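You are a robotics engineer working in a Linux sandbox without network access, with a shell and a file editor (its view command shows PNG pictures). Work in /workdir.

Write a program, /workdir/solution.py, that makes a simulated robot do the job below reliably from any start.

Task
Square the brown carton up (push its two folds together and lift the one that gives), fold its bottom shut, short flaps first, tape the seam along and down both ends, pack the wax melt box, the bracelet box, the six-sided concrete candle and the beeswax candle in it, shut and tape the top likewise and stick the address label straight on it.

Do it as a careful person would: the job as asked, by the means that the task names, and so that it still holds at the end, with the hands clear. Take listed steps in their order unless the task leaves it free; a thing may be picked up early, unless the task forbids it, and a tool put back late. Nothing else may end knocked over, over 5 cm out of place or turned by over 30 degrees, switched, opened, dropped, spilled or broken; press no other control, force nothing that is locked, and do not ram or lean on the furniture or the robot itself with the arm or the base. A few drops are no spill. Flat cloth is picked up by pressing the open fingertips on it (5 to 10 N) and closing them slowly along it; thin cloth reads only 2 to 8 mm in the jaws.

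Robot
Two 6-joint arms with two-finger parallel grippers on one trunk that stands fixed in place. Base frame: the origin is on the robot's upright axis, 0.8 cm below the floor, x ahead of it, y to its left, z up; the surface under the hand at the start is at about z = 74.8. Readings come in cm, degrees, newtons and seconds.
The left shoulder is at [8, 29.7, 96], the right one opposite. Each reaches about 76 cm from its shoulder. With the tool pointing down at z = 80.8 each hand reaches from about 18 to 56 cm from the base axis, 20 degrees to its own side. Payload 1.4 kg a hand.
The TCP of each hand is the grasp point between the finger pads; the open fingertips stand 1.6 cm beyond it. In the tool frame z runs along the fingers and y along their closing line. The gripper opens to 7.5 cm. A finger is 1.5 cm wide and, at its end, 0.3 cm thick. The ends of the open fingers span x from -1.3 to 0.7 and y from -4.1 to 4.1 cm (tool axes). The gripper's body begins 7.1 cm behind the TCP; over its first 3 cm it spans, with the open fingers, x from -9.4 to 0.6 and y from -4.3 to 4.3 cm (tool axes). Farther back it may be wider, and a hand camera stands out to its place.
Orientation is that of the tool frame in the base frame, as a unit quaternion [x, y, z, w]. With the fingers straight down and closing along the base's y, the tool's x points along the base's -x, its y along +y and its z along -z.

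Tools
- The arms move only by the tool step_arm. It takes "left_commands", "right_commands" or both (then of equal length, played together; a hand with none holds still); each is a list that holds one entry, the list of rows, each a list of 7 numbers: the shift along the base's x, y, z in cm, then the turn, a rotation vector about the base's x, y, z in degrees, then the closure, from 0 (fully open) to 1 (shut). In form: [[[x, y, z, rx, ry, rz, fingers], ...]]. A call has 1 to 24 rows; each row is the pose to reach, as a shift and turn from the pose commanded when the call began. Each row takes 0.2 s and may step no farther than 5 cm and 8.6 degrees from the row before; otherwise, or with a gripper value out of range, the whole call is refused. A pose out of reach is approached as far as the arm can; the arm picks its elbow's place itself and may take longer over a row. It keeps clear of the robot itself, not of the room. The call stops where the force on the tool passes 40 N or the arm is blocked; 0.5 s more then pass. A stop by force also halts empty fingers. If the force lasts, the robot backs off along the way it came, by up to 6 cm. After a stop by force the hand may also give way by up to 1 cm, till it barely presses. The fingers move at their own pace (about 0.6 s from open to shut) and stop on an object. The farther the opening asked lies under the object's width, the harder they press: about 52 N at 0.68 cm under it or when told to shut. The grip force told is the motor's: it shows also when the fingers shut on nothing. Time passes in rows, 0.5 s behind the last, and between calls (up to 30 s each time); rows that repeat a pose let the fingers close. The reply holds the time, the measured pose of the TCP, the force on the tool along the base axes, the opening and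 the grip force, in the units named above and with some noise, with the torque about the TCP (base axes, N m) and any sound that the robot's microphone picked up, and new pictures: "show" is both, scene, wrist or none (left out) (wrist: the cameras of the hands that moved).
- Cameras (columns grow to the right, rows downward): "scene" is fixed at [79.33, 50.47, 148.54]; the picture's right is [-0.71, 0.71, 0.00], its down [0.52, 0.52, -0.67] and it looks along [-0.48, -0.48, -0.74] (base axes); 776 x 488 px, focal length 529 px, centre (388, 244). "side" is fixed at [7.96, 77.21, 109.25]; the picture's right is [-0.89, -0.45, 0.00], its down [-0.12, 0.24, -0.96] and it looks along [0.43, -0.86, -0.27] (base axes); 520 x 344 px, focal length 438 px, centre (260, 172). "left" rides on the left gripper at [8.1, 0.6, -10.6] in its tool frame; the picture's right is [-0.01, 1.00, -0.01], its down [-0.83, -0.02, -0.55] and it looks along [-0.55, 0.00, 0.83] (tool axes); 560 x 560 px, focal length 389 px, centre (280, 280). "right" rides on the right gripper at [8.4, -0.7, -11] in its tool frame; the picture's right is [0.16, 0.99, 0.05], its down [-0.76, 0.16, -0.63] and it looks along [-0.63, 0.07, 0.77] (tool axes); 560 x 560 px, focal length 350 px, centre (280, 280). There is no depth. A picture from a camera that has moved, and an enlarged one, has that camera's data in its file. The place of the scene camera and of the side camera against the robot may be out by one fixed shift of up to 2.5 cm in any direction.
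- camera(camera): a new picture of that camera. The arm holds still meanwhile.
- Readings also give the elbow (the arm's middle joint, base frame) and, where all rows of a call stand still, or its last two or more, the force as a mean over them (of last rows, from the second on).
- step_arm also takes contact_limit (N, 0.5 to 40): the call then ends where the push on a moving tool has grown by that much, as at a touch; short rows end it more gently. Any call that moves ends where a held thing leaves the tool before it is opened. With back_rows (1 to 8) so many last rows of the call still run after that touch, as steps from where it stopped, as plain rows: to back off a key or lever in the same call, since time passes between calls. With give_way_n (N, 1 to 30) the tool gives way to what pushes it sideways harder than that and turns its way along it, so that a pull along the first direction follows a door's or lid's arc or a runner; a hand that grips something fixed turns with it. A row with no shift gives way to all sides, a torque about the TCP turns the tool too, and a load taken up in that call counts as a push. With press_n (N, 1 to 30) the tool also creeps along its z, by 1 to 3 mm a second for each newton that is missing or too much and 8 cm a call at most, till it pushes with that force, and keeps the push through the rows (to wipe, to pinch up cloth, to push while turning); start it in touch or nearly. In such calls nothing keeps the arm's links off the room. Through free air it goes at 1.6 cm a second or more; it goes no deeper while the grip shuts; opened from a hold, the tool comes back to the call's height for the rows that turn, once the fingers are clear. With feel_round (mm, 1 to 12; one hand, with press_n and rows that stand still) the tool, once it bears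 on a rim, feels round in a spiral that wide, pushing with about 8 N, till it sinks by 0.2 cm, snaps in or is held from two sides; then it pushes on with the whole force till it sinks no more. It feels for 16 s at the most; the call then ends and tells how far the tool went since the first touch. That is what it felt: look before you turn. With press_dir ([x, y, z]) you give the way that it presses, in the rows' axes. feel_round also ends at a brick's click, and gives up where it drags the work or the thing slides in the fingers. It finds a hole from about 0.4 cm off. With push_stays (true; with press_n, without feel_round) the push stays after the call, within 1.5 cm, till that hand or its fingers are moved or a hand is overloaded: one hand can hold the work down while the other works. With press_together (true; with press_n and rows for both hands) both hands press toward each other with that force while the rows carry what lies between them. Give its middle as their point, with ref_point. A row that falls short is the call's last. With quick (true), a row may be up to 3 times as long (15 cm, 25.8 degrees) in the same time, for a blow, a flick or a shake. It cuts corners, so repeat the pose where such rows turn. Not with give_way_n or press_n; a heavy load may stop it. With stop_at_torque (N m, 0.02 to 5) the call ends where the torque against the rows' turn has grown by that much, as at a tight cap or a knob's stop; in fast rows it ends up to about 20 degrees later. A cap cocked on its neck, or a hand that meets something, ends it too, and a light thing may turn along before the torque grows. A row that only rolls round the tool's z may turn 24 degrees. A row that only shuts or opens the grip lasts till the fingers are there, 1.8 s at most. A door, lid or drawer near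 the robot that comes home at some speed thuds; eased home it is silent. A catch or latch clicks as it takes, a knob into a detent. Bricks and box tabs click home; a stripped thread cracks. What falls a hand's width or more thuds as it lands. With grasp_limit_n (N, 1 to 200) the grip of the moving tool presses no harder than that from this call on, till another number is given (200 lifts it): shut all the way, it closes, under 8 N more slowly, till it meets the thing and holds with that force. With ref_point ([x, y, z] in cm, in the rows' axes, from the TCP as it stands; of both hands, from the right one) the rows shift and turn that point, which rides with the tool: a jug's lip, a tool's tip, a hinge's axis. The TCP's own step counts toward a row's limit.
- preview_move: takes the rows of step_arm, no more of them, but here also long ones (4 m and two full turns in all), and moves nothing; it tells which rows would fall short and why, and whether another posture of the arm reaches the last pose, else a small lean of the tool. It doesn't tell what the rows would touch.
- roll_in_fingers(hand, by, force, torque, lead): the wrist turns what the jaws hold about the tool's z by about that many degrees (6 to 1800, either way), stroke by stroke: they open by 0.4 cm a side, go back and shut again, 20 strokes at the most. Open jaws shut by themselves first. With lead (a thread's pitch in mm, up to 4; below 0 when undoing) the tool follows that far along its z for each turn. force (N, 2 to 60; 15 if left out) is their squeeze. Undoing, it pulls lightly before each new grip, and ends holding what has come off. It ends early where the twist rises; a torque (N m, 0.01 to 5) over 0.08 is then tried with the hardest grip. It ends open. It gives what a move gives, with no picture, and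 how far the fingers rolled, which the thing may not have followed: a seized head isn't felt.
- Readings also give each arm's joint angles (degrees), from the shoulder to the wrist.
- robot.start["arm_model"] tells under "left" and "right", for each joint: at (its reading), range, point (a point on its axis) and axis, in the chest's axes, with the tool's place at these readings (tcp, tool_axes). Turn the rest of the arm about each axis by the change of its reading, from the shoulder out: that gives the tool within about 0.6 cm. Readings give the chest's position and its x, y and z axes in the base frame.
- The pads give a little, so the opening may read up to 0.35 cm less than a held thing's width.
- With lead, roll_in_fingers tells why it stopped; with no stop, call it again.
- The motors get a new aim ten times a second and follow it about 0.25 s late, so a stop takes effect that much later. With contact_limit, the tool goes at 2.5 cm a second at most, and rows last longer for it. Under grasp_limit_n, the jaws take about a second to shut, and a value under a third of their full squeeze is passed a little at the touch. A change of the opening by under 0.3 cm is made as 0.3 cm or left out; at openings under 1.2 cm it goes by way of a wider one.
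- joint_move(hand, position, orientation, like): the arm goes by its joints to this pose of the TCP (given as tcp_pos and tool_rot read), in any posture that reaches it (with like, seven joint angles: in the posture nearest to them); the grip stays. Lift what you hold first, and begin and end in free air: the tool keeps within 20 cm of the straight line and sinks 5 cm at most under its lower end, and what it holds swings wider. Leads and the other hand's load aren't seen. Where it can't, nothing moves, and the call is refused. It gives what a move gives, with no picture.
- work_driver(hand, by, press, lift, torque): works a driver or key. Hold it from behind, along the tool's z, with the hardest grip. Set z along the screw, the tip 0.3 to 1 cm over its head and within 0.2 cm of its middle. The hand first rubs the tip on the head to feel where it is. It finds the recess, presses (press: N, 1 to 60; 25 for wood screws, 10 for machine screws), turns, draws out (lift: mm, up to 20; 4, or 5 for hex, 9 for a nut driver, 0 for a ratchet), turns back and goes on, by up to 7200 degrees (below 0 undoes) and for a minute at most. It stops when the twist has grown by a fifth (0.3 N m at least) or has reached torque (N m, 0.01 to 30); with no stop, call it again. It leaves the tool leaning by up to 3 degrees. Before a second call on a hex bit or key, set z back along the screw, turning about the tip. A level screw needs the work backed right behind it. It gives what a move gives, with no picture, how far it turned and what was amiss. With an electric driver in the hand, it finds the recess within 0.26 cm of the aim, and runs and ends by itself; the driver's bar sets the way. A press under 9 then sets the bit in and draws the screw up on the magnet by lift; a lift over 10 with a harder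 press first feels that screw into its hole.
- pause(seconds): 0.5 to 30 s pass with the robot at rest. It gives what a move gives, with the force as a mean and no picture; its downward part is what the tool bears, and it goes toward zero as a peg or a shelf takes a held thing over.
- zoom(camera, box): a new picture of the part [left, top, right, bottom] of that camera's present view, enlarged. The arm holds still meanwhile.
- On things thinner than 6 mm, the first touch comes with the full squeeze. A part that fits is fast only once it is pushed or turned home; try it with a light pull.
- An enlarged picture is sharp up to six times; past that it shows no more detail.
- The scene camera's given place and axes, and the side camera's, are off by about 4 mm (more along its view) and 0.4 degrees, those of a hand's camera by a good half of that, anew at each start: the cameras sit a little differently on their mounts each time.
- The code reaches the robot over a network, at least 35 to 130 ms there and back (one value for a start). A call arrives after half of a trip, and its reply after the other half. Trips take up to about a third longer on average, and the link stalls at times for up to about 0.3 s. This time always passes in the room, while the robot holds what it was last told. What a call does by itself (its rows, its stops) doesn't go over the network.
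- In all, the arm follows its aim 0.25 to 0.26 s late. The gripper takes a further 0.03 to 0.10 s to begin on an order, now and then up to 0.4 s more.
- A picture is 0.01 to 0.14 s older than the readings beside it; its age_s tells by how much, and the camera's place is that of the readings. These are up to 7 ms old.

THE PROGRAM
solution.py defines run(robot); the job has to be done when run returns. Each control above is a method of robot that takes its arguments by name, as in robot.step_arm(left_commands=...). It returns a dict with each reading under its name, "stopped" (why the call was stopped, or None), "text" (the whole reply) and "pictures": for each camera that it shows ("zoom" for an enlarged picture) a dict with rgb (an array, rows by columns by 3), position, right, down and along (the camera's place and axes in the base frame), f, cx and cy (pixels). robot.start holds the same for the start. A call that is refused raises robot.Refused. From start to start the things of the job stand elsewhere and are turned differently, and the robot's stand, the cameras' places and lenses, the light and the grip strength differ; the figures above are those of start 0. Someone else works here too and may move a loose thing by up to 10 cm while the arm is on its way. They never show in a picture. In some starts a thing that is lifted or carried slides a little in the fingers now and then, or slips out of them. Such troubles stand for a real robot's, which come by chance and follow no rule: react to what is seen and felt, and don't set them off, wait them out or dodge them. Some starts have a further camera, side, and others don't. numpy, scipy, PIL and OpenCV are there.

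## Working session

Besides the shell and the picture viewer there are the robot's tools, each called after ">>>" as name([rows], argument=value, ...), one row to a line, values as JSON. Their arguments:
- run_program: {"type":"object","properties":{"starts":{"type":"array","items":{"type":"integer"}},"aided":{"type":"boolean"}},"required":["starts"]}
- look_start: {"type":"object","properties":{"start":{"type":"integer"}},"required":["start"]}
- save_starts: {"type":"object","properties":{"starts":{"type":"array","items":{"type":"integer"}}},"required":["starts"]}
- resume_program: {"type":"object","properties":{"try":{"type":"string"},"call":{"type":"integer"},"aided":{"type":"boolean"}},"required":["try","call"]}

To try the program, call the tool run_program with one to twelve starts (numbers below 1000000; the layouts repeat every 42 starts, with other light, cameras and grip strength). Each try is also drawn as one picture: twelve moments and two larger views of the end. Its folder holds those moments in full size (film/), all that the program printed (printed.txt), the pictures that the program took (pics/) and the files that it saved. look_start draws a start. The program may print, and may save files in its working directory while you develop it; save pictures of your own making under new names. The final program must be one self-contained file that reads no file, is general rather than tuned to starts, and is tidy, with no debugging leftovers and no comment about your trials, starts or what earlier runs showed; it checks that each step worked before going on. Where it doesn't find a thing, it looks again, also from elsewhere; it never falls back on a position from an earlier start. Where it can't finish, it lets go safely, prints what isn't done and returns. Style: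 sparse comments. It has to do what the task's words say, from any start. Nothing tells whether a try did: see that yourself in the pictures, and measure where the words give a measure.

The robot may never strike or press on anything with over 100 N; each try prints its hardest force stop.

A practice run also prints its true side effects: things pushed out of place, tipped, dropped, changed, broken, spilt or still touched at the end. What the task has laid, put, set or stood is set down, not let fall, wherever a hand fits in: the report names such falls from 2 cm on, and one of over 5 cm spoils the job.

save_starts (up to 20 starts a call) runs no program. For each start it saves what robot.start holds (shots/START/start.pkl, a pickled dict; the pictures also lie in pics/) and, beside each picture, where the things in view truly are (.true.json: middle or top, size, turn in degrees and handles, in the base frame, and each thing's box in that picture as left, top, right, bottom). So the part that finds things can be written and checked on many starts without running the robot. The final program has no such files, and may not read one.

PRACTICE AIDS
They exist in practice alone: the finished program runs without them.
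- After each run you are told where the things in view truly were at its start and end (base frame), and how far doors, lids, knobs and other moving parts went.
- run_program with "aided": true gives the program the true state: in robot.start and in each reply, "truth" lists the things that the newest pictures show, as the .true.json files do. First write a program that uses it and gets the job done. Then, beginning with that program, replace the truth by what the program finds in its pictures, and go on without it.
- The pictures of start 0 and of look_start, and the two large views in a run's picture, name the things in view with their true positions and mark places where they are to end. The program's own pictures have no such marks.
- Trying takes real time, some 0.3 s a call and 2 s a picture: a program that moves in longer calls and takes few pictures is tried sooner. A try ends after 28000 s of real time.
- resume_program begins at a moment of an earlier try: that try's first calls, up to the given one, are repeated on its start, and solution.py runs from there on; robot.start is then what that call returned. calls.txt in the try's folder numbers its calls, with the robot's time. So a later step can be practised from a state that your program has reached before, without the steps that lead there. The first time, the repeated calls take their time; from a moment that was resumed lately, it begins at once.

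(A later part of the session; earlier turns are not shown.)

```bash
cd /workdir && cat src/g_carton.py
```

```text
# ---------------------------------------------------------------- the carton

FORK = 2.2
FOOTPRINT = np.stack(grid(np.linspace(-10.5, 10.5, 7), np.linspace(-7.5, 7.5, 5), [0]), -1)
LEFT_FLAP, NEAR_FLAP, RIGHT_FLAP, FAR_FLAP = range(5, 9)
STANDING_SPREAD = (1.5, 1.5, 0, 5, 2, 8, 8, 8, 8, 0)


def flap_evidence(x, flap, views):
    shape = standing_carton(x)
    return evidence([shape.pop(3 * flap + 1)], views, shape)


def right_fold(corner):
    return vec(LONG / 2 + SHORT * cos(corner), 0, BOARD + SHORT * sin(corner))


def poke_fold(side, opening, out, height, push=0., down=0., tilt=33.):
    """With one fingertip on the table, the other one's edge is as high as that fold's crease."""
    fold = right_fold(FLAT)[0] if side < 0 else -LONG / 2
    return Aim(vec(fold - side * (out + (opening + .6) * cos(tilt)), 0, height), leaning(tilt, 90 - 90 * side, 90),
               closure(opening), vec(side * push, 0, -down), vec(-.3, side * (opening / 2 + .3), 1.6))


def stop_fold(corner, push=0.):
    """The left fingertips at the lying carton's left fold; they yield as its wall leans over."""
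    return poke_fold(1, 0, np.interp(corner, (104, 135), (0, 6)), max(0, corner - 110) / 16, push, 0,
                     np.interp(corner, (45, 95), (33, 48)))


def fork_fold(corner, push=0.):
    """The right fingers as a fork round the lying carton's right fold."""
    fold, seat = right_fold(corner), vec(-.3, 0, np.interp(corner, (40, 90, 135), (.2, 1, 1.5)))
    return Aim(fold, leaning(np.interp(corner, (25, 95, 135), (50, 42, 24)), 180, 90), closure(FORK),
               -push * unit(fold + LONG / 2 * X), seat)


def pinch(hinge, angle=0., grip=None):
    """The right fingers round the middle of a long flap that leans toward +y by the angle."""
    R = turn(-angle * X)
    return Aim(hinge + 5 * R[:, 2], R @ leaning(40, 0, 0), grip, by=ZERO)


def pinch_right_flap(rim, angle=0., grip=None):
    return pinch(vec(0, -SHORT / 2 - BOARD / 2, rim), angle, grip)


def push_short_flap(side, rim, angle, push, radius, face=1):
    """Closed fingers on the outer (1) or inner (-1) face of the short flap at that side of the crosswise carton."""
    inward = -side * X
    normal = face * (inward * cos(angle) - Z * sin(angle))
    lean = np.interp(angle, (-60, 0, 110, 160), (.7, .36, .36, -.08)) * (face > 0)
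    R = frame(lean * inward - .3 * Y - Z, X)
    point = vec(side * LONG / 2, 1.5, rim) + radius * (inward * sin(angle) + Z * cos(angle)) - .5 * normal
    return Aim(point, R, 1, push * normal, vec(-.4, 0, 1.6))


def span_short_flaps(rim, up, down=0.):
    """The left fingertips on the far short flap, and the heel of that hand on the near one."""
    return Aim(vec(0, 1.5, rim + up), turn(-5 * X) @ leaning(39, 0, 180), 1, -down * Z, vec(-5.4, 0, -1.8))


def push_left_flap(rim, y, z, down=0., tilt=78., x=-1.5, ahead=0.):
    """The left fingers, nearly level and across the carton."""
    return Aim(vec(x, y, rim + z), leaning(tilt, -90, -90), 1, vec(ahead, 0, -down))


def plough_left_flap(rim):
    """Pushing slantwise down, since a level push would roll the carton over."""
    return [push_left_flap(rim, y, z, down, 50) for y, z, down in ((11, 6, 0), (8.2, 6, 0), (5.5, 5.6, 2), (1.5, 4.5, 1))]


def back_wall(side, rim, out, up=0., push=0.):
    """Fingertips that keep the carton from sliding to that side."""
    R = leaning(65, -90, -90) if side > 0 else leaning(75, 60, 60)
    return Aim(vec(-2.5 - side, side * (SHORT / 2 + .5 + out), rim - 1.5 + up), R, .1 if side > 0 else 1, -side * push * Y)


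def push_right_flap(rim, y, z, down=0.):
    return Aim(vec(-4.5, y, rim + z), frame(vec(.75, .9, -1), Y), 1, -down * Z)


class Folder(Handler):
    """Sets the carton up and works its flaps."""

    def choose_site(self, sites, cost, outline, aims, ignore=()):
        """The best site for work on the carton, which there covers the outline."""
        others = self.screens(self.carton, *ignore)
        points = seen_from_base(sites[:, None], Aim(outline, np.eye(3))).point
        cost = cost + 2 * lack(self.inset(points).min(1), 2.5) + lack(clearance(points + Z, 0, others), 3)
        series = {arm: postures(arm, sites, own) for arm, own in aims.items()}
        best, flaw = self.rig.choose(series, cost, 2, opening=2, shape=others, alone=True)
        log('site', sites[best], 'flaw %.1f cost %.1f' % (flaw, cost[best]), *[margin(q[best]).round() for q in series.values()])
        return sites[best]

    def sites(self, xs, ys, yaws):
        return np.stack(grid(xs, ys, [self.level], yaws), -1)

    def drag_way(self, goal, fraction):
        """Where the flat carton is on its way to the goal: it moves off first and turns later."""
        start = self.carton.x
        yaw = start[3] + wrap(goal[..., 3] - start[3]) * fraction ** 1.5
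        a, b = (x[..., :3] + SHORT / 2 * toward(x[..., 3]) for x in (start, goal))
        middle = b + (a - b) * (1 - fraction) ** 1.5
        return np.concatenate([middle - SHORT / 2 * toward(yaw), yaw[..., None]], -1)

    def swept(self, goal, fractions):
        x, y = grid(np.linspace(-LONG / 2, LONG / 2 + SHORT, 15), np.linspace(-1, 1, 11) * (TALL / 2 + FLAP))
        sheet = Aim(np.c_[x, y, 0 * x + 1], np.eye(3))
        return np.concatenate([seen_from_base(self.drag_way(goal, f)[..., None, :], sheet).point for f in fractions], -2)

    def make_room(self):
        """Chooses where to square the carton, and moves what lies where it or the hands will go."""
        now = self.carton.x[:4]
        sites = np.vstack([now, self.sites(range(36, 54, 2), range(-4, 21, 2), range(-110, -69, 10))])
        cost = norm(wrap(sites - vec(43, 8, self.level, -90)) / vec(8, 8, 1, 25), axis=1) / 2 + .6 * (sites != now).any(1)
        aims = {self.left: [poke_fold(1, 0, 1.5, 0), *map(stop_fold, (100, 118, 135))],
                self.right: [poke_fold(-1, 1, 1.5, 0), fork_fold(90), fork_fold(135)]}
        aims[self.right] += [seen_from_base(vec(0, 0, 0, 180), aim) for aim in self.tube_pinch(90)]
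        self.goal = self.choose_site(sites, cost, dots([cuboid(-12, 27, -9, 13, 0, 0)]), aims, [*self.goods, self.gun])
        zone = [self.swept(self.goal, np.linspace(.4, 1, 4)), self.work_zone()]
        for arm, own in aims.items():
            centres, radii = arm.balls(postures(arm, self.goal, own), 2)
            zone += [(centres + np.outer(radii, unit(out - Z))).reshape(-1, 3) for out in (X, Y, -X, -Y)]
        zone = np.vstack(zone)
        for item in [*sorted(self.goods, key=lambda good: norm(good.x[:3] - shoulder(1)) - 5 * good.height), self.gun]:
            if self.room_for(item, item.x, zone) < 1 or item is self.gun and self.awkward(item, item.x) > 1.5:
                self.rig.stand_by(self.rig.other(self.arm_for(item)))
                self.shift(item, np.vstack([zone, self.swept(self.goal, (0, .2))]))

    def work_zone(self):
        points = np.stack(grid(range(28, 65), range(-20, 19), [self.level]), -1)
        return points[norm(points - self.on_table(46, -1), 3, axis=1) < 18]

    def drag(self):
        """Slides the flat carton under two fingertips to where both hands reach its folds."""
        for _ in range(8):
            self.find(self.left, self.carton, 36)
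            now = self.carton.x[:4]
            off = wrap(self.goal - now)
            if norm(off[:2]) < 2.2 and abs(off[3]) < 5:
                return
            way = [self.drag_way(self.goal, f) for f in np.linspace(0, min(1, 50 / (abs(off[3]) + 1)) ** .67, 5)]
            back = spin(-(now[3] + way[-1][3]) / 2)
            nearer = np.interp((now[:3] + SHORT / 2 * toward(now[3]))[0], (42, 52), (0, 4))
            aims = {}
            for arm in self.rig.arms:
                point = SHORT / 2 * X + back @ vec(-nearer, 10 * arm.side, 1.2)
                tilt = np.arange(8, 36, 3)
                R = back @ leaning(tilt, -30 * arm.side, 0)
                q = np.concatenate([postures(arm, site, [Aim(point, R)]) for site in way], 1)
                aims[arm] = Aim(point, R[np.argmin(lack(margin(q).min(1), 10) + tilt / 20)], 1)
                self.go(arm, now, above(aims[arm], 5))
            self.play(now, {arm: [above(aim, .7)] for arm, aim in aims.items()}, 2)
            pressing = dict(press_n=4, press_dir=[0, 0, -1])
            self.rig.move({arm: [arm.order] for arm in aims}, rest=6, **pressing)
            paths = {}
            for arm, aim in aims.items():
                along = [seen_from_base(site, above(aim, .7)) for site in way]
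                paths[arm] = [arm.to(b.point + 1.6 * unit(b.point - a.point), b.R) for a, b in zip(along, along[1:])]
            self.rig.move(paths, .7, **pressing)
            self.play(way[-1], {arm: [above(aim, 7)] for arm, aim in aims.items()}, 2)
            self.carton.x[:4] = way[-1]
            self.rig.stand_by(self.right)
        raise Failed('the flat carton does not slide into place')

    def break_open(self, attempt):
        """Pushes the flat carton's folds together at their creases and lifts the right one as it gives."""
        site, arms = self.carton.x, self.rig.arms
        openings, push = {self.left: 0, self.right: (1.1, .8, 1.45)[attempt % 3]}, min(24 + 3 * attempt, 31)
        tops = dict.fromkeys(arms, 0)

        def both(out, lift, *forces):
            return {arm: [poke_fold(arm.side, openings[arm], out, tops[arm] + lift[arm is self.right], *forces)]
                    for arm in arms}

        def arc(*stages):
            paths = {arm: [] for arm in arms}
            for corner, force in stages:
                fold = right_fold(corner)
                (left,), (right,) = both(0, (0, 0), force, force * fold[2] / 30).values()
                paths[self.left].append(left)
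                paths[self.right].append(right._replace(point=right.point + fold - right_fold(FLAT)))
            self.play(site, paths, .9, rest=2)

        for arm, (aim,) in both(1.3, (3, 3)).items():
            self.go(arm, site, aim)
        touching = both(1.3, (-.7, -.7))
        self.play(site, touching, rest=2)
        tops = {arm: arm.point(aim.by)[2] - self.level for arm, (aim,) in touching.items()}
        log('tops', vec([*tops.values()]))
        self.play(site, both(1.3, (.1, .1)))
        self.play(site, both(0, (0, 0), 9, 1.5), .5)
        self.play(site, both(0, (0, 1.5), 11, 1))
        span = norm(self.left.point() - self.right.point())
        self.play(site, both(0, (0, 1.5), push, 1), .6, rest=2)
        arc((14, .7 * push), (24, 11), (36, 9))
        log('shrink', span - norm(self.left.point() - self.right.point()))
        if span - norm(self.left.point() - self.right.point()) > 1:
            arc((50, 6), (70, 4))
            self.rig.wait(3)
            arc((55, 2), (40, 0), (30, -3))
            site[4] = 40
        else:
            arc((8, 6), (FLAT, 0))
        self.rig.move({arm: [arm.shifted(up * Z - 3 * arm.side * toward(site[3])) for up in (1, 5)] for arm in arms}, 1.5)

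    def bend_over(self, furthest, seconds):
        """Leads the right fold on past square and holds it there, since the card springs back."""
        site = self.carton.x
        corner = site[4]
        self.go(self.left, site, above(stop_fold(corner), 0, 4))
        self.go(self.right, site, above(fork_fold(corner), 0, 4)._replace(grip=closure(3.5)))
        stages = [(corner, 0), *((angle, 4) for angle in np.linspace(corner, 100, 6)),
                  *((angle, 2) for angle in np.linspace(105, furthest, 4))]
        self.play(site, {self.left: [stop_fold(*stage) for stage in stages],
                         self.right: [fork_fold(*stage) for stage in stages]}, .8)
        self.rig.wait(seconds)
        self.play(site, {self.left: [above(stop_fold(furthest), 1, 3)] * 3,
                         self.right: [fork_fold(115), fork_fold(100), above(fork_fold(90), 0, 5)]})
        site[4] = 88

    def watch_tube(self):
        """Measures the lying carton's place and corner angle."""
        carton = self.carton
        views = [self.rig.look(arm, carton.middle, 36, 45) for arm in self.rig.arms] + [self.rig.scene(carton.middle, 24)]
        best = Fit(0, None, None)
        for angles in (np.unique(np.maximum(carton.x[4] + vec(-10, 0, 10), FLAT)), np.arange(FLAT, 110, 10)):
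            guesses = [x for corner in angles
                       for x in search(lying_carton, np.r_[carton.x[:4], corner], 13, range(-18, 19, 6), views, 1.5, 1)]
            found = best_fit(lying_carton, guesses, (1.5, 1.5, 0, 5, 8), views, window=1.5)
            log('tube', round(found.evidence, 2), found.x, miss(carton, found.x), flaps())
            best = max(best, found, key=lambda found: found.evidence)
            if best.evidence > SURE:
                break
        if best.evidence < .35:
            raise Failed('the carton is not where it was squared')
        carton.x = best.x

    def square(self):
        carton, furthest, seconds = self.carton, 132, 15
        for attempt in range(8):
            if carton.x[4] < 18:
                self.drag()
                self.break_open(attempt)
            elif carton.x[4] < 86 - attempt / 2:
                if carton.x[4] > 70:
                    furthest, seconds = 137, 30
                self.bend_over(furthest, seconds)
            else:
                return
            self.watch_tube()
        raise Failed('the carton does not stay square')

    @staticmethod
    def tube_pinch(corner):
        """The way onto the near flap of the lying carton's upper wall, seen from the carton turned round."""
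        hinge = vec(-SHORT * cos(corner), TALL / 2, SHORT * sin(corner) + .5)
        return [above(pinch(hinge - 2 * Z, 60, 0), 0, 5.5), pinch(hinge - Z, 65, 0), pinch(hinge + Z, 70)]

    def crosswise_site(self, rim):
        sites = self.sites(np.arange(38, 50), np.arange(-6, 7), range(65, 96, 5))
        aims = {arm: [push_short_flap(arm.side, rim, angle, 0, 5.5) for angle in (-30, 45, 150)] for arm in self.rig.arms}
        aims[self.right] += [pinch_right_flap(rim), above(pinch_right_flap(rim), 5)]
        cost = norm((sites - vec(41, 0, self.level, 90)) / vec(8, 8, 1, 25), axis=1)
        return self.choose_site(sites, cost, FOOTPRINT, aims)

    def stand(self):
        """Lifts the tube by a bottom flap and stands it crosswise, bottom up."""
        carton, arm = self.carton, self.right
        self.rig.stand_by(self.left)
        site, (near, onto, level) = carton.x[:4] + vec(0, 0, 0, 180), self.tube_pinch(carton.x[4])
        goal, standing = self.crosswise_site(TALL + FLAP), pinch_right_flap(TALL + FLAP)
        self.go(arm, site, near)
        self.play(site, {arm: [onto]}, 1.5)
        self.rig.grip(arm, .7, 20)
        self.play(site, {arm: [level]})
        self.take(arm, carton, (.15, .7), 20)
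        hinge = level.point - 5 * vec(0, sin(70), cos(70))
        way = [seen_from_base(site, pinch(hinge + up * Z, angle)) for up, angle in ((7, 60), (10, 40))]
        way += [seen_from_base(goal, aim) for aim in (pinch(vec(0, -4.7, TALL + FLAP + 6), 20), above(standing, 3))]
        self.play(np.zeros(4), {arm: way}, 2, swing=5, rest=2)
        self.play(goal, {arm: [standing]}, .5)
        carton.model, carton.x = standing_carton, np.r_[goal, 90, np.zeros(5)]
        self.release(carton, goal, 4.5)
        self.play(goal, {arm: [above(standing, 1, 6)]}, 2)

    def watch(self, *arms):
        """Measures the standing carton's place and flaps."""
        carton, rig = self.carton, self.rig
        target, best = carton.x[:3] + rim_height(carton.x) * Z, Fit(0, None, None)
        views = [rig.look(arm, target, 32, 50) for arm in arms] + [rig.scene(carton.middle, 22)]
        for reach, yaws in ((0, ()), (14, range(-24, 25, 6)), (21, range(-90, 90, 8))):
            guesses = search(standing_carton, carton.x, reach, yaws, views, 1.5, 3) if reach else [carton.x]
            _, x, places = best_fit(standing_carton, guesses, STANDING_SPREAD, views, window=1.5)
            for view, place in zip(views, places):
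                view.eye, view.R = place
            for flap in range(4):
                options = [np.r_[x[:5 + flap], angle, x[6 + flap:]] for angle in np.r_[x[5 + flap], -72:110:5]]
                x = max(options, key=lambda x: flap_evidence(x, flap, views) - abs(x - carton.x)[5 + flap] / 700)
            found = fit(standing_carton, x, STANDING_SPREAD, views, .6)
            log('watch', round(found.evidence, 2), found.x.round(1), miss(carton, found.x), flaps())
            best = max(best, found, key=lambda found: found.evidence)
            if best.evidence > .45:
                break
        if best.evidence < .33:
            raise Failed('the carton is not standing as it should')
        carton.x = best.x

    def bend_short_flaps(self, furthest, seconds):
        carton, arms = self.carton, self.rig.arms
        rim, paths = rim_height(carton.x) - BOARD, {}
        for arm, flap in zip(arms, (FAR_FLAP, NEAR_FLAP)):
            angle, push = carton.x[flap], partial(push_short_flap, arm.side, rim)
            self.go(arm, carton.x, push(angle - 25, 0, 9.5))
            paths[arm] = [push(angle - 14, 0, 6.5)] + [push(a, min(6, (a - angle) / 12), np.interp(a, (40, 110), (5.5, 4.3)))
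                                                       for a in np.linspace(angle, furthest, 9)]
        self.play(carton.x, paths, .8)
        self.rig.wait(seconds)
        back = ((.8 * furthest, 3, 4.3), (.57 * furthest, 0, 4.5), (25, 0, 8))
        self.play(carton.x, {arm: [push_short_flap(arm.side, rim, *stage) for stage in back] for arm in arms})
        carton.x[[NEAR_FLAP, FAR_FLAP]] = .61 * furthest
        self.watch(*arms)
        return carton.x[[NEAR_FLAP, FAR_FLAP]].min()

    def fold_short_flaps(self):
        """Bends them far past level, so that they stay level when let go."""
        self.watch(*self.rig.arms)
        if not any(self.bend_short_flaps(*bend) > 82 for bend in ((148, 8), (158, 12), (168, 20))):
            raise Failed('the short flaps do not stay folded')

    def carry(self, goal):
        """Moves the standing carton by its right flap."""
        carton, arm = self.carton, self.right
        for attempt in range(4):
            off = wrap(goal - carton.x[:4])
            if norm(off[:2]) < 1.5 + attempt / 4 and abs(off[3]) < 5 + attempt:
                return
            grasp = pinch_right_flap(rim_height(carton.x), carton.x[RIGHT_FLAP])
            self.rig.stand_by(self.left)
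            self.go(arm, carton.x, above(grasp, 3, 4)._replace(grip=closure(5)))
            self.play(carton.x, {arm: [grasp]}, 2)
            self.take(arm, carton, (.15, .7), 30)
            way = [seen_from_base(carton.x[:4] + f * off, above(grasp, .5)) for f in np.linspace(0, 1, 8)]
            self.play(np.zeros(4), {arm: [*way, seen_from_base(goal, grasp)]}, 1.2, swing=4, rest=2)
            self.settle(arm, goal, grasp, .8)
            self.rig.move({arm: [Order(*arm.told, None)]}, 1)
            self.release(carton, goal, 4)
            self.rig.move({arm: [arm.shifted(3 * Z - 4 * arm.order.R[:, 2])]})
            self.watch(*self.rig.arms)
        raise Failed('the carton does not get to its place')

    def crease_left_flap(self, rim):
        """Folds that flap once while the right hand backs the light carton; then the left hand backs it."""
        site, left, right = self.carton.x, self.left, self.right
        start, *plough = plough_left_flap(rim)
        near = partial(push_left_flap, rim)
        self.go(right, site, back_wall(-1, rim, 3))
        self.play(site, {right: [back_wall(-1, rim, 0)]})
        self.go(left, site, start)
        self.play(site, {left: plough + [near(1, .6, 3, 55), near(1.3, .5, 7, 55)],
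                         right: [back_wall(-1, rim, 0, 0, push) for push in (0, 4, 3, 0, 0)]}, .7, rest=10)
        self.play(site, {left: [near(2.6, 3, 0, 55), near(7.6, 5, 0, 60), back_wall(1, rim, 2.5, 4),
                                back_wall(1, rim, 2.5), back_wall(1, rim, -.3)],
                         right: [back_wall(-1, rim, 3)] * 5}, 1.5)
        site[LEFT_FLAP] = 50

    def fold_long_flaps(self, hold_short_flaps=False):
        """Ends with the left fingers across both flaps."""
        carton, left, right = self.carton, self.left, self.right
        rim = rim_height(carton.x) + .1
        self.carry(self.taping_site(rim))
        site, near, far = carton.x, partial(push_left_flap, rim), partial(push_right_flap, rim)
        if hold_short_flaps:
            self.rig.stand_by(right)
            self.go(left, site, span_short_flaps(rim, 9))
            self.play(site, {left: [span_short_flaps(rim, 3.5), span_short_flaps(rim, -.4, 7)]}, .8, rest=3)
        else:
            self.crease_left_flap(rim)
        self.go(right, site, far(-11.3, 5.8))
        self.play(site, {right: [far(-8, 5.8), far(-3.3, 5.1, 1)]}, .7)
        if hold_short_flaps:
            self.play(site, {left: [span_short_flaps(rim, 1), span_short_flaps(rim, 10)]}, 1.5)
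        self.play(site, {right: [far(.4, 4.8), far(-.1, 2.5, 2), far(-1.6, .6, 7), far(-3.4, .6, 10)]}, .8)
        site[[NEAR_FLAP, RIGHT_FLAP, FAR_FLAP]] = 90
        if hold_short_flaps:
            self.go(left, site, plough_left_flap(rim)[0])
            self.play(site, {left: plough_left_flap(rim)}, .7)
        else:
            self.play(site, {left: [back_wall(1, rim, 2.5, 1), near(9.6, 7, 0, 60), near(.6, 7.5, 0, 70)]}, 2)
        self.play(site, {left: [near(-1.6, 4), near(-2.4, .6, 3), near(-2.4, -.1, 14)]}, .8)
        self.play(site, {right: [far(-3.4, .6), far(-4, 4), far(-7.6, 10)]}, 1.5)
        site[LEFT_FLAP] = 90
        self.watch(right)
        if carton.x[[LEFT_FLAP, RIGHT_FLAP]].min() < 78:
            raise Failed('the long flaps are not shut')
```

```bash
cd /workdir && cat src/i_pack.py dev/h.py dev/vlib.py dev/ed.py dev/l.sh dev/t.sh; cat /tmp/t4.py /tmp/t5.py
```

```text
# ---------------------------------------------------------------- packing and labelling

FLOOR = 2 * BOARD
SPREAD_FLAP = ((15, 0, 5.5), (0, 0, 5.5), (-20, 2, 5.5), (-45, 4, 5.3), (-70, 5, 5), (-95, 6, 4.5), (-110, 7, 4.3))
LABEL_SPOT = vec(-1, -3, 0)


def pinch_label(azimuth, dip, flip):
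    """Level jaws on the free end of the label, at the corner that they come from."""
    z = toward(azimuth) * cos(dip)[..., None] - np.multiply.outer(sin(dip), Z)
    point = -5.6 * X - np.multiply.outer(np.clip(azimuth / 13, -2.6, 2.6), Y)
    return Aim(point, frame(z, np.multiply.outer(flip, Z)), by=ZERO)


def lay_label(grasp, dip, top, height):
    return grasp._replace(point=grasp.point + LABEL_SPOT + (top + height) * Z, R=turn(np.multiply.outer(18 - dip, Y)) @ grasp.R)


def press_label(top, x, z, down=0.):
    return Aim(LABEL_SPOT + vec(x, 0, top + z), leaning(35, -70, -70), 1, -down * Z)


class Packer(Taper):
    def packing_site(self):
        sites = self.sites(range(36, 52), range(-4, 13), range(40, 86, 5))
        aims = {arm: [push_short_flap(arm.side, TALL, *stage) for stage in ((-110, 0, 4.3, -1), (-85, 0, 9.5), (100, 0, 4.3))]
                for arm in self.rig.arms}
        aims[self.right] += [pinch_right_flap(TALL), above(pinch_right_flap(TALL), 5)]
        aims[self.left] += [Aim(vec(5 * end, 0, z), leaning(-12, 90 + 90 * end, 90 + 90 * end)) for end in (-1, 1) for z in (2, 19)]
        cost = norm((sites - vec(44, 2, self.level, 45)) / vec(10, 10, 1, 30), axis=1)
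        return self.choose_site(sites, cost, FOOTPRINT, aims)

    def open_top(self):
        """Bends the short flaps outward, which leaves room for the hand."""
        carton, arms = self.carton, self.rig.arms
        self.carry(self.packing_site())

        def both(*stages):
            return {arm: [push_short_flap(arm.side, TALL, *stage, -1) for stage in stages] for arm in arms}

        for _ in range(3):
            for arm, (aim,) in both((20, 0, 10)).items():
                self.go(arm, carton.x, aim)
            self.play(carton.x, both(*SPREAD_FLAP), .7)
            self.rig.wait(6)
            self.play(carton.x, both((-80, 0, 4.5), (-40, 0, 6), (-20, 0, 10)), 1.5)
            carton.x[[NEAR_FLAP, FAR_FLAP]] = -60
            self.watch(*arms)
            if carton.x[[NEAR_FLAP, FAR_FLAP]].max() < -45:
                return
        raise Failed('the top flaps do not stay open')

    def slot(self, good):
        """The boxes go on each other at the far end, the concrete candle to the near end, the tall one between."""
        lower, upper, concrete, _ = self.goods
        furthest = LONG / 2 - .7 - good.length / 2
        if good is lower:
            return vec(furthest, -.5, FLOOR)
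        if good is upper:
            return vec(min(furthest, lower.packed[0] + .3), lower.packed[1], FLOOR + lower.height)
        if good is concrete:
            return vec(-furthest, -1.4, FLOOR)
        spots = np.stack(grid(np.arange(-5, 1, .2), [1.4], [FLOOR]), -1)
        gaps = [box.packed[0] - box.length / 2 - spots[:, 0] for box in (lower, upper)]
        return spots[np.min(gaps + [norm(spots - concrete.packed[:3], axis=1) - concrete.length / 2], 0).argmax()]

    def in_carton(self, slot):
        site = self.carton.x
        return np.concatenate([site[:3] + slot[..., :3] @ spin(site[3]).T, site[3] + slot[..., 3:]], -1)

    def plan_packing(self, good):
        """A grasp, the grasp as it sets the good down, and the good's slot."""
        arm, box = self.left, good.period == 180
        tilts, alongs = grid(range(-25, 16, 5), np.linspace(0, .33, 4) * good.length if box else [0])
        rolls, cants = grid(range(0, 360, good.period), (0, -10, 10) if box else [0])
        up = grasp_on(good, *np.broadcast_arrays(tilts[:, None], rolls, cants, alongs[:, None]))
        q = postures(arm, good.x, [up, above(up, 6)])
        picks = lack(margin(q).min(-1), 10) + lack(self.rig.gap(arm, q, 7, self.screens(good)).min(-1), 1) + abs(cants) / 20
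        g, way, x, y = grid(range(len(tilts)), np.add.outer((0, 180), [0] if box else (0, -10, 10)), (0, -.3), (0, -.5, .5))
        g = g.astype(int)
        k, ideal = picks.argmin(1)[g], self.slot(good)
        slots = np.c_[ideal + np.c_[x * np.sign(ideal[0]), y, 0 * x], way - rolls[k]]
        down = grasp_on(good, tilts[g], rolls[k], 0, alongs[g])
        q = postures(arm, self.in_carton(slots), [above(down, height) for height in (0, 4, 8, 12)])
        cost = picks.min(1)[g] + abs(x) + abs(y) / 2 + alongs[g] / 10 + abs(tilts[g]) / 100
        best, flaw = self.rig.choose({arm: q}, cost, 1.3, opening=good.width + .6, shape=self.screens(good), alone=True)
        g, k = g[best], k[best]
        log('pack', good.name, slots[best], 'flaw %.1f pick %.1f' % (flaw, picks[g, k]), margin(q[best]).round(), self.rig.gap(arm, q[best], good.width + .6, self.screens(good), True), tilts[g], alongs[g], cants[k])
        if picks[g, k] + flaw > 3 and not good.restaged:
            good.restaged = True
            return self.shift(good, np.vstack([self.work_zone(), dots(self.carton.shape) * (X + Y)]))
        return (*(grasp_on(good, tilts[g], rolls[k], cant, alongs[g]) for cant in (cants[k], 0)), slots[best])

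    def follow_carton(self):
        for good in self.goods:
            if good.packed is not None:
                good.x[:4] = self.in_carton(good.packed)

    def pack_one(self, good):
        carton, arm = self.carton, self.left
        _, grasp, slot = self.pick(good, lambda: self.plan_packing(good))
        for _ in range(3):
            before = carton.x
            self.go(arm, self.in_carton(slot), above(grasp, 12.5 - slot[2]), .7)
            self.watch()
            if norm((carton.x - before)[:2]) < 1:
                break
        grasp = self.in_hand(good, grasp)
        found = fit(standing_carton, carton.x, STANDING_SPREAD, [self.rig.view(arm)], .8, slack=.3)
        log('refine', found.evidence, found.x - carton.x, miss(carton, found.x))
        if found.evidence > .35:
            carton.x = found.x
        self.follow_carton()
        site, hover = self.in_carton(slot), above(grasp, 11.5 - slot[2])
        self.play(site, {arm: [hover]})
        track = self.settle(arm, site, hover)
        self.play(track, {arm: [above(grasp, .25)]}, contact_limit=22)
        self.release(good, site, good.width + 1)
        good.packed = slot
        self.play(track, {arm: [hover]}, 1.5)
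        if not self.recognise(good, [self.rig.view(arm), self.rig.look(arm, good.middle, 30, 75)], 3):
            raise Failed(f'the {good.name} is not where it was set down')
        good.packed = np.r_[(good.x[:3] - carton.x[:3]) @ spin(carton.x[3]), good.x[3] - carton.x[3]]
        log('packed', good.packed, slot)

    def pack(self):
        self.rig.stand_by(self.right)
        for good in self.goods:
            if good.packed is None:
                self.pack_one(good)

    def fold_top_short_flaps(self):
        self.watch(*self.rig.arms)
        if not any(self.bend_short_flaps(angle, 8) > 52 for angle in (100, 106, 110)):
            raise Failed('the short flaps do not stay folded')

    def fold_top_long_flaps(self):
        self.fold_long_flaps(True)

    def plan_label(self, top):
        arm = self.right
        azimuth, dip, flip = grid(range(-50, 61, 5), (8, 12, 16, 22), (1, -1))
        grasp = pinch_label(azimuth, dip, flip)
        q = np.concatenate([postures(arm, self.feeder.x, [grasp, above(grasp, 0, 3.5), above(grasp, 8, 3)]),
                            postures(arm, self.carton.x, [above(lay_label(grasp, dip, top, 2.5), 0, back) for back in (0, 7)])], 1)
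        best, flaw = self.rig.choose({arm: q}, abs(azimuth - 25) / 60 + abs(dip - 12) / 12, 1.5, opening=2,
                                     shape=self.obstacles(self.feeder, self.carton), alone=True)
        log('label', flaw, azimuth[best], dip[best], flip[best], margin(q[best]).round(), self.rig.gap(arm, q[best], 2, self.carton.shape, True))
        return pinch_label(azimuth[best], dip[best], flip[best]), dip[best]

    def label(self):
        rig, feeder, left, right = self.rig, self.feeder, self.left, self.right
        self.watch(left)
        site, top = self.carton.x, rim_height(self.carton.x) + BOARD
        self.find(right, feeder)
        grasp, dip = self.plan_label(top)
        self.go(right, feeder.x, above(grasp, 0, 4)._replace(grip=closure(2)))
        track = self.settle(right, feeder.x, above(grasp, 0, 4))
        self.play(track, {right: [grasp]})
        rig.grip(right, 1, 20)
        self.play(track, {right: [above(grasp, 2, 1)]}, .5)
        self.play(track, {right: [above(grasp, 8, 3)]})
        right.carry(upright([cuboid(-4, 5.7, -3.8, 3.8, 4, 8)], feeder.x))
        lay, press = partial(lay_label, grasp, dip, top), partial(press_label, top)
        self.go(right, site, lay(8), .6)
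        track = self.settle(right, site, lay(8))
        self.play(track, {right: [lay(2.5)]}, .6)
        self.go(left, site, press(3, 5))
        self.play(site, {left: [press(3, 0), press(3, 0, 8), press(3, 2), press(0, 2)]}, .7)
        right.let_go()
        self.play(site, {left: [press(0, 0), press(0, 0, 12)], right: [lay(2.5)._replace(grip=.85)] * 2}, .7)
        self.play(site, {right: [above(lay(2.2), -1, 4), above(lay(2.2), 0, 7)]}, .6)
        self.play(site, {left: [press(0, 2), press(-4, 2), press(-4, 0), press(-4, 0, 10), press(-4, 5)]}, .7)
        rig.stand_by(right)
        self.watch(left)
        rig.stand_by(left)


# ================================================================ dev harness
import pickle, time, traceback, glob, os, sys
np.set_printoptions(precision=2, suppress=True, linewidth=220)
cv2.setNumThreads(1)
DEV = dict(n=0, truth={}, seen={}, t=0.)
def log(*a):
    with open('log.txt', 'a') as f: print(f"{DEV['n']} {DEV['t']:.0f}s", *a, file=f)
def flaps():
    T = DEV['truth']; o = ''
    g = lambda n: '%.0f' % T['brown carton ' + n]['now'] if DEV['seen'].get('brown carton ' + n) == DEV['n'] else '-'
    if DEV['seen'].get('brown carton') == DEV['n']: c = T['brown carton']; o = f"C{c['centre']} y{c['yaw']:.0f} t{c['tilt']} "
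    return o + 'w' + '/'.join(g(s + ' wall') for s in ('left', 'back')) + ''.join(' ' + k[0].upper() + ','.join(g(f'{s} {k} flap') for s in ('left', 'right', 'front', 'back')) for k in ('bottom', 'top'))
def miss(thing, x):
    n = {'concrete candle': 'six-sided concrete candle', 'tape gun': 'red tape gun', 'label': 'address label', 'carton': 'brown carton'}.get(thing.name, thing.name)
    t = DEV['truth'].get(n)
    if not t: return ''
    old = '' if DEV['seen'][n] == DEV['n'] else '(old)'
    c = vec(t['centre']); mine = corners(thing.model(x)[:1]).mean(0) if hasattr(thing, 'nominal') else x[:3]
    if thing.name == 'carton': mine = min((thing.model(x)[k].mean((0, 1)) for k in (0, 6)), key=lambda m: norm(m - c))
    return f"ERR{old}{(mine - c).round(1)} {wrap(x[3] - t['yaw'], 30 if 'candle' in n else 90):.0f}" + (f" k{x[6] * thing.nominal[2] / t['size'][2]:.2f}" if hasattr(thing, 'nominal') else '')
def roller_state(j, grasp):
    x = j.carton.x; S = spin(x[3]); o = x[:3] + (rim_height(x) + BOARD) * Z; G = j.right.pose()[1] @ grasp.R.T
    g = DEV['truth']['red tape gun']; hv = vec(g['handles'][0]) - g['centre']; p = 191 - np.degrees(np.arctan2(hv[2], -np.hypot(*hv[:2])))
    true = g['centre'] + spin(g['yaw']) @ turn(p * Y) @ turn(90 * X) @ ROLLER
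    c = DEV['truth']['brown carton']; yaw = x[3] + wrap(c['yaw'] - x[3], 180); T = spin(yaw); w = vec(c['centre'])
    oc = w - np.sign((w - x[:3]) @ S[:, 1]) * 7.675 * T[:, 1] + (TALL / 2 + BOARD) * Z
    return ((j.right.point(PAD + (ROLLER - grasp.point) @ grasp.R) - o) @ S).round(1), round(-np.degrees(np.arcsin(G[2, 0]))), 'true', ((true - oc) @ T).round(1), round(p), round(g['yaw'] - yaw), g['tilt'], 'f', push_estimate(j.right, PAD + (ROLLER - grasp.point) @ grasp.R, x[3])
def push_estimate(arm, by, yaw):
    nudged = arm.q + np.degrees(1e-4) * np.eye(6); J = (arm.point(by, nudged) - arm.point(by)) * 1e4
    tq = (inverse(arm.side, *arm.order[:2]) - arm.q) * JOINT_STIFFNESS
    if arm.weight: m = arm.load.mean(0); tq -= (arm.point(m, nudged) - arm.point(m))[:, 2] * 1e4 * arm.weight
    w = 1 / vec(150, 150, 150, 15, 15, 15)
    return (np.linalg.lstsq(J * w[:, None], tq * w, rcond=None)[0] @ spin(yaw)).round().astype(int)
class Recorder:
    def __init__(s, robot): s.r, s.start, s.Refused = robot, robot.start, robot.Refused
    def __getattr__(s, tool):
        def call(**k):
            r = getattr(s.r, tool)(**k); DEV['n'] += 1; DEV['t'] = r.get('time_s', DEV['t'])
            for t in r.get('truth', []): DEV['truth'][t['name']] = t; DEV['seen'][t['name']] = DEV['n']
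            slim = {**r, 'pictures': {c: {a: b for a, b in p.items() if a != 'rgb'} for c, p in r.get('pictures', {}).items()}}
            with open('rec.pkl', 'ab') as f: pickle.dump((DEV['n'], tool, k, slim), f)
            return r
        return call
_move = Rig.move
def logged_move(self, paths, *a, **k):
    fr = [f for f in traceback.extract_stack() if f.name not in ('logged_move', 'travel', 'grip', 'go', 'play')]
    where = f'{fr[-1].name}:{fr[-1].lineno}'; h = len(self.heard)
    try: _move(self, paths, *a, **k)
    except Failed as e: where += f' !!STOP {e}'; raise
    finally:
        (c1, r1), (c2, r2) = (arm.balls() for arm in self.arms); gap = (cdist(c1, c2) - r2 - r1[:, None]).min()
        log(' ', where, *[f"{arm.hand[0].upper()}{arm.point().round(1)} F{arm.force.round().astype(int)} w{arm.width:.2f} m{min(margin(inverse(arm.side, *o[:2])) for o in paths[arm]):.0f}" for arm in paths], f'gap{gap:.1f}' if gap < 3 else '', flaps(), self.heard[h:])
Rig.move = logged_move
class Saver(pickle.Pickler):
    def persistent_id(s, o):
        if isinstance(o, Recorder): return 'robot'
        if callable(o) and globals().get(getattr(o, '__name__', '')) is o: return o.__name__
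def load_job(file, robot):
    class Loader(pickle.Unpickler):
        def persistent_load(s, n): return robot if n == 'robot' else globals()[n]
    job, dev = Loader(open(file, 'rb')).load(); DEV.update(dev); return job
def run(robot):
    robot = Recorder(robot); first = 0; t0 = robot.start['time_s']
    if t0 > 1:
        for file in sorted(glob.glob('/workdir/runs/*/ck_*.pkl'), key=os.path.getmtime, reverse=True):
            _, k, n, t, x = os.path.basename(file)[:-4].split('_')
            if abs(float(t) - t0) < .3 and abs(float(x) - robot.start['left_tcp_pos'][0]) < .3: break
        else: raise SystemExit('no checkpoint at %s' % t0)
        job, first = load_job(file, robot), int(k)
    else: job = Job(robot); pickle.dump(robot.start, open('start.pkl', 'wb'))
    for k, step in list(enumerate(Job.STEPS))[first:LAST + 1]:
        log('==', k, step)
        try: job.do(step) if hasattr(job, 'do') else getattr(job, step)()
        except Exception as e:
            log(traceback.format_exc()); print('FAILED', k, step, repr(e)[:200]); break
        job.rig.wait(.5)
        Saver(open(f"ck_{k + 1}_{DEV['n']}_{DEV['t']:.2f}_{job.left.told[0][0]:.2f}.pkl", 'wb')).dump((job, DEV))
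    import resource
    print('cpu %.0f s, %.0f MB' % (time.process_time(), resource.getrusage(0).ru_maxrss / 1e3))
import pickle,sys,glob,time,os,json
sys.path.insert(0,'/workdir')
from tools_m import montage
for f in sorted(glob.glob('/workdir/src/[a-z]_*.py'))+['/workdir/dev/h.py']: exec(compile(open(f).read(),f,'exec'))
Rig.move=_move
def log(*a): print(DEV['n'],*a)
def bright(rgb):
    g=np.log(0.5)/np.log(np.clip(rgb.mean()/255,.1,.5)); return (255*(rgb[...,::-1]/255.)**g).astype(np.uint8)
def draw(v,shapes,tag='',screens=()):
    im=bright(v.rgb); im[~v.free]=im[~v.free]*[1,.6,.6]
    for shape in shapes:
        i,j,t=v.samples(shape,screens,5); V=corners(shape)
        for u in v.project(V[i]+t*(V[j]-V[i])): cv2.circle(im,tuple(int(a) for a in np.clip(u*8,-1e5,1e5)),7,(0,255,0),-1,cv2.LINE_AA,3)
    cv2.putText(im,tag,(5,25),0,.8,(0,255,255),2); return im
def crop(v,shape,size=380,pad=12,tag=''):
    u=v.project(corners(shape)); c=(u.min(0)+u.max(0))/2; r=(u.max(0)-u.min(0)).max()/2+pad; k=size/2/r
    im=cv2.warpAffine(bright(v.rgb),np.array([[k,0,size/2-k*c[0]],[0,k,size/2-k*c[1]]]),(size,size),flags=cv2.INTER_CUBIC)
    i,j,t=v.samples(shape,(),7/k); V=corners(shape)
    for u in (v.project(V[i]+t*(V[j]-V[i]))-c)*k+size/2: cv2.circle(im,tuple(int(a) for a in np.clip(u*8,-1e5,1e5)),8,(0,255,0),-1,cv2.LINE_AA,3)
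    cv2.putText(im,tag,(3,16),0,.5,(0,255,255),1); return im
def true_flat(T):
    C=T['brown carton']; c=vec(C['centre']); return vec(c[0],c[1],c[2]-.18,C['yaw'],2.1)
def records(d):
    L=[]
    with open(d+'/rec.pkl','rb') as g:
        while 1:
            try: L.append(pickle.load(g))
            except EOFError: return L
import functools
@functools.cache
def pic_files(d):
    F=sorted((f for f in glob.glob(d+'/pics/*.png') if '/000_' not in f),key=lambda f:int(os.path.basename(f).split('_')[0]))
    N=[x[0] for x in records(d) if x[1] in('camera','zoom')]; assert len(F)>=len(N),(len(F),len(N)); return dict(zip(N,F[len(F)-len(N):]))
class Fake:
    """Kinematic stand-in; with a run folder it replays that run's pictures and the readings before them."""
    Refused=KeyError
    def __init__(s,start=None,d=None,after=0):
        s.d=d; s.start=start or (pickle.load(open(d+'/start.pkl','rb')) if not after else None); s.L=[x for x in records(d) if x[0]>after] if d else None; s.rig=None; s.truth={}
    def state(s):
        r={'stopped':None}
        if s.L is not None:
            for n,tool,k,x in s.L:
                if tool in('camera','zoom'): break
                r.update({a:b for a,b in x.items() if a.startswith(('left_','right_'))})
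        return r
    def step_arm(s,**k):
        r=s.state()
        for a in s.rig.arms:
            if a.hand+'_commands' in k:
                rows=vec(k[a.hand+'_commands'][0]); assert np.isfinite(rows).all() and len(rows)<=24
                if s.L is None:
                    r.update({a.hand+'_tcp_pos':a.order.p+rows[-1,:3],a.hand+'_tool_rot':Rotation.from_matrix(turn(rows[-1,3:6])@a.order.R).as_quat(),a.hand+'_grip_width':7.5*(1-rows[-1,6]),a.hand+'_contact_force':ZERO})
        DEV['t']+=.2*len(rows)+.6; return r
    def pause(s,**k): return s.state()
    joint_move=pause
    def picture(s,name):
        if s.L is None: return {'pictures':{name:s.start['pictures']['scene' if name=='zoom' else name]}}
        r=s.state()
        while s.L[0][1] not in('camera','zoom'): s.L.pop(0)
        n,tool,k,x=s.L.pop(0); DEV['n']=n
        for t in x.get('truth',[]): DEV['truth'][t['name']]=t; DEV['seen'][t['name']]=n
        return {**r,'pictures':{name:{**x['pictures'][name],'rgb':cv2.imread(pic_files(s.d)[n])[...,::-1].copy()}}}
    def camera(s,camera): return s.picture(camera)
    def zoom(s,**k): return s.picture('zoom')
def fake_job(**k):
    f=Fake(**k); j=Job(f); f.rig=j.rig; return j
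def job_at(d,step):
    file=glob.glob(f'{d}/ck_{step}_*')[0]; f=Fake(d=d,after=int(os.path.basename(file).split('_')[2])); j=load_job(file,f); f.rig=j.rig; return j
def views_at(d,step,calls):
    """The job as of a checkpoint, and the views of the given picture calls."""
    j=job_at(d,step); V=[]; R=records(d)
    for c in calls:
        for n,tool,k,x in R:
            if n<c:
                for a in j.rig.arms:
                    if a.hand+'_tcp_pos' in x: a.read(x)
        j.rig.robot.L=[x for x in R if x[0]>=c]; n,tool,k,x=j.rig.robot.L[0]
        V.append(j.rig.scene(vec(45,0,80),20) if tool=='zoom' else j.rig.view(getattr(j,k['camera'])))
    return j,V
import glob
def _f(k): return glob.glob(f'/workdir/src/{k}_*.py')[0] if len(k)==1 else k
def sub(k,a,b,n=1):
    f=_f(k); s=open(f).read(); assert a in s,(f,a); open(f,'w').write(s.replace(a,b,n))
def cut(k,a,b,new):
    """replace from a up to (not including) b; b=None: to the end"""
    f=_f(k); s=open(f).read(); i=s.index(a); j=s.index(b,i+1) if b else len(s); open(f,'w').write(s[:i]+new+s[j:])
#!/bin/bash
# l.sh RUN START FROMSTEP [TOSTEP] [width]
awk "/== $3 /{p=1} /== ${4:-99} /{p=0} p" /workdir/runs/$1_start$2/log.txt | grep -v "^  File\|^    \|^$\|Traceback" | sed 's/  */ /g; s/\[ /[/g; s/ \]/]/g; s/, /,/g' | cut -c1-${5:-210}
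#!/bin/bash
/workdir/dev/l.sh $1 $2 $3 $4 300 | awk '/ roll:| tape:/{h=""; if($NF~/rip|snap/)h=$NF; for(i=1;i<=NF;i++){if($i~/^C\[/)c=$i" "$(i+1); if($i~/^T/)t=$i; if($i~/^m-?[0-9]/)m=$i; if($i~/^gap/)m=m" "$i}} / roller /{$2="";$3="";print $0,m,c,t,h} /STOP|Failed|watch|inhand/'
exec(open('/workdir/dev/vlib.py').read())
for s in sys.argv[1:]:
    DEV['truth']={}; print('##',s)
    j=fake_job(d=f'/workdir/runs/057_start{s}'); t=time.time(); j.rig.travel=lambda *a:j.rig.wait(1)
    try: j.survey()
    except IndexError: print('needs more views'); continue
    print(round(time.time()-t)); del j.rig.travel; j.rig.robot=None
    Saver(open(f'/tmp/job_{s}.pkl','wb')).dump((j,DEV))
__name__='x'
exec(open('/tmp/lay.py').read())
def kin(s):
    f=Fake(start=pickle.load(open(f'/workdir/runs/057_start{s}/start.pkl','rb'))); j=load_job(f'/tmp/job_{s}.pkl',f); j.rig.robot=f; f.rig=j.rig
    return j
Bench.recognise=lambda *a,**k:True
Rig.view=lambda *a:None
_take=Handler.take
Handler.take=lambda s,arm,th,w,*a:_take(s,arm,th,(-1,9),*a)
_coax=Handler.coax
def coax(s,g): _coax(s,g); g.x[:3]-=4*unit((g.x[:3]-shoulder(1))*[1,1,0])
Handler.coax=coax
def wt(s): s.carton.x[4]=90
Folder.watch_tube=wt
Folder.watch=lambda s,*arms:[s.rig.look(a,s.carton.x[:3]+rim_height(s.carton.x)*Z,32,50) for a in arms]
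Handler.in_hand=lambda s,i,g:g
roller_state=lambda *a:()
_sb=Rig.stand_by
ims=[]
for s in sys.argv[1:]:
    j=kin(s); print('##',s,j.carton.x); t=time.time(); t0=DEV['t']
    S=[(j.screens(),(190,190,190)),(j.fixed,(0,0,0))]
    try:
        j.make_room()
        def sb(r,arm):
            j.carton.x[:4]=j.goal; _sb(r,arm)
        Rig.stand_by=sb
        j.drag(); Rig.stand_by=_sb; S+=[(j.screens(),(200,0,0))]; j.break_open(0); j.carton.x[4]=40; j.square(); j.stand(); j.fold_short_flaps(); j.fold_long_flaps(); j.tape(); j.turn_over(); S+=[(j.carton.shape,(0,0,255))]
    except Failed as e: print('FAILED',e,[f.name for f in traceback.extract_tb(e.__traceback__)])
    Rig.stand_by=_sb
    print(round(time.time()-t),round(DEV['t']-t0)); ims.append(top(S,s))
montage(ims,'/workdir/view/a.png',3,1)
```

```bash
cd /workdir && cat /tmp/lay.py; (time python3 /tmp/t4.py 3 4 6 7 9 > /tmp/o1.txt 2>&1 &  time python3 /tmp/t4.py 12 15 16 19 > /tmp/o2.txt 2>&1; wait); tail -3 /tmp/o1.txt /tmp/o2.txt; ls /tmp/job_*; ls runs | tail -20; df -h /workdir | tail -1
```

```text
exec(open('/workdir/dev/vlib.py').read())
import json
def truth(s):
    T={}
    for f in glob.glob(f'/workdir/shots/{s}/**/*.true.json',recursive=True):
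        d=json.load(open(f))
        for t in (d if isinstance(d,list) else d.get('things',d)): T[t['name']]=t
    return T
def top(shapes,tag=''):
    im=np.full((270,390,3),255,np.uint8); P=lambda p:np.int32(np.c_[195-3*p[:,1],255-3*p[:,0]])
    for k in range(-60,61,10): cv2.line(im,(195-3*k,0),(195-3*k,270),(200,200,200) if k else (0,0,0))
    for k in range(0,81,10): cv2.line(im,(0,255-3*k),(390,255-3*k),(200,200,200) if k!=40 else (0,0,0))
    for sh,col in shapes:
        for so in sh: cv2.polylines(im,[cv2.convexHull(P(so.reshape(-1,3)))],True,col,1,cv2.LINE_AA)
    cv2.putText(im,tag,(3,265),0,.5,(0,0,0)); return im
if __name__=='__main__':
  ims=[]
  for s in range(20):
    T=truth(s); st=pickle.load(open(f'/workdir/shots/{s}/start.pkl','rb')); S=[]
    if 'brown carton' in T: S.append((lying_carton(true_flat(T)),(0,100,170)))
    if 'red tape gun' in T: g=T['red tape gun']; S.append((gun_shape(vec(*g['centre'],g['yaw'],0,0)),(0,0,255)))
    if 'address label' in T: l=T['address label']; x=vec(*l['centre'],l['yaw']+90); S.append((label_shape(x)+feeder_shape(x),(0,0,0)))
    for m,n in((box_shape,'wax melt box'),(box_shape,'bracelet box'),(hex_shape,'six-sided concrete candle'),(pillar_shape,'beeswax candle')):
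        if n in T: t=T[n]; S.append((m(vec(*t['centre'],t['yaw']+30*('six' in n),t['size'][0],min(t['size'][:2]),t['size'][2]))[:1],(200,0,0) if 'bees' not in n else (0,170,0)))
    S.append((upright([cuboid(-10.8,10.8,-7.8,7.8,0,1)],vec(46.5,-2,0,27)),(255,0,255)))
    p=st['pictures']['scene']; ims.append(top(S,f"{s} cam {vec(p['position']).round()} f{p['f']:.0f}"))
  montage(ims,'/workdir/view/a.png',5,1)
/tmp/job_12.pkl
/tmp/job_15.pkl
/tmp/job_16.pkl
/tmp/job_19.pkl
/tmp/job_3.pkl
/tmp/job_4.pkl
/tmp/job_6.pkl
/tmp/job_7.pkl
/tmp/job_9.pkl
057_start9
058_start16
058_start2
058_start4
058_start6
058_start9
059_start2
060_start16
060_start2
060_start4
060_start6
060_start9
061_start2
061_start4
061_start6
061_start9
062_start2
062_start4
062_start6
062_start9
/dev/vda        252G  3.0G   79G   4% /
real	1m19.668s
user	1m17.959s
sys	0m1.261s

real	1m35.608s
user	1m34.712s
sys	0m1.519s
tail: option used in invalid context -- 3
```

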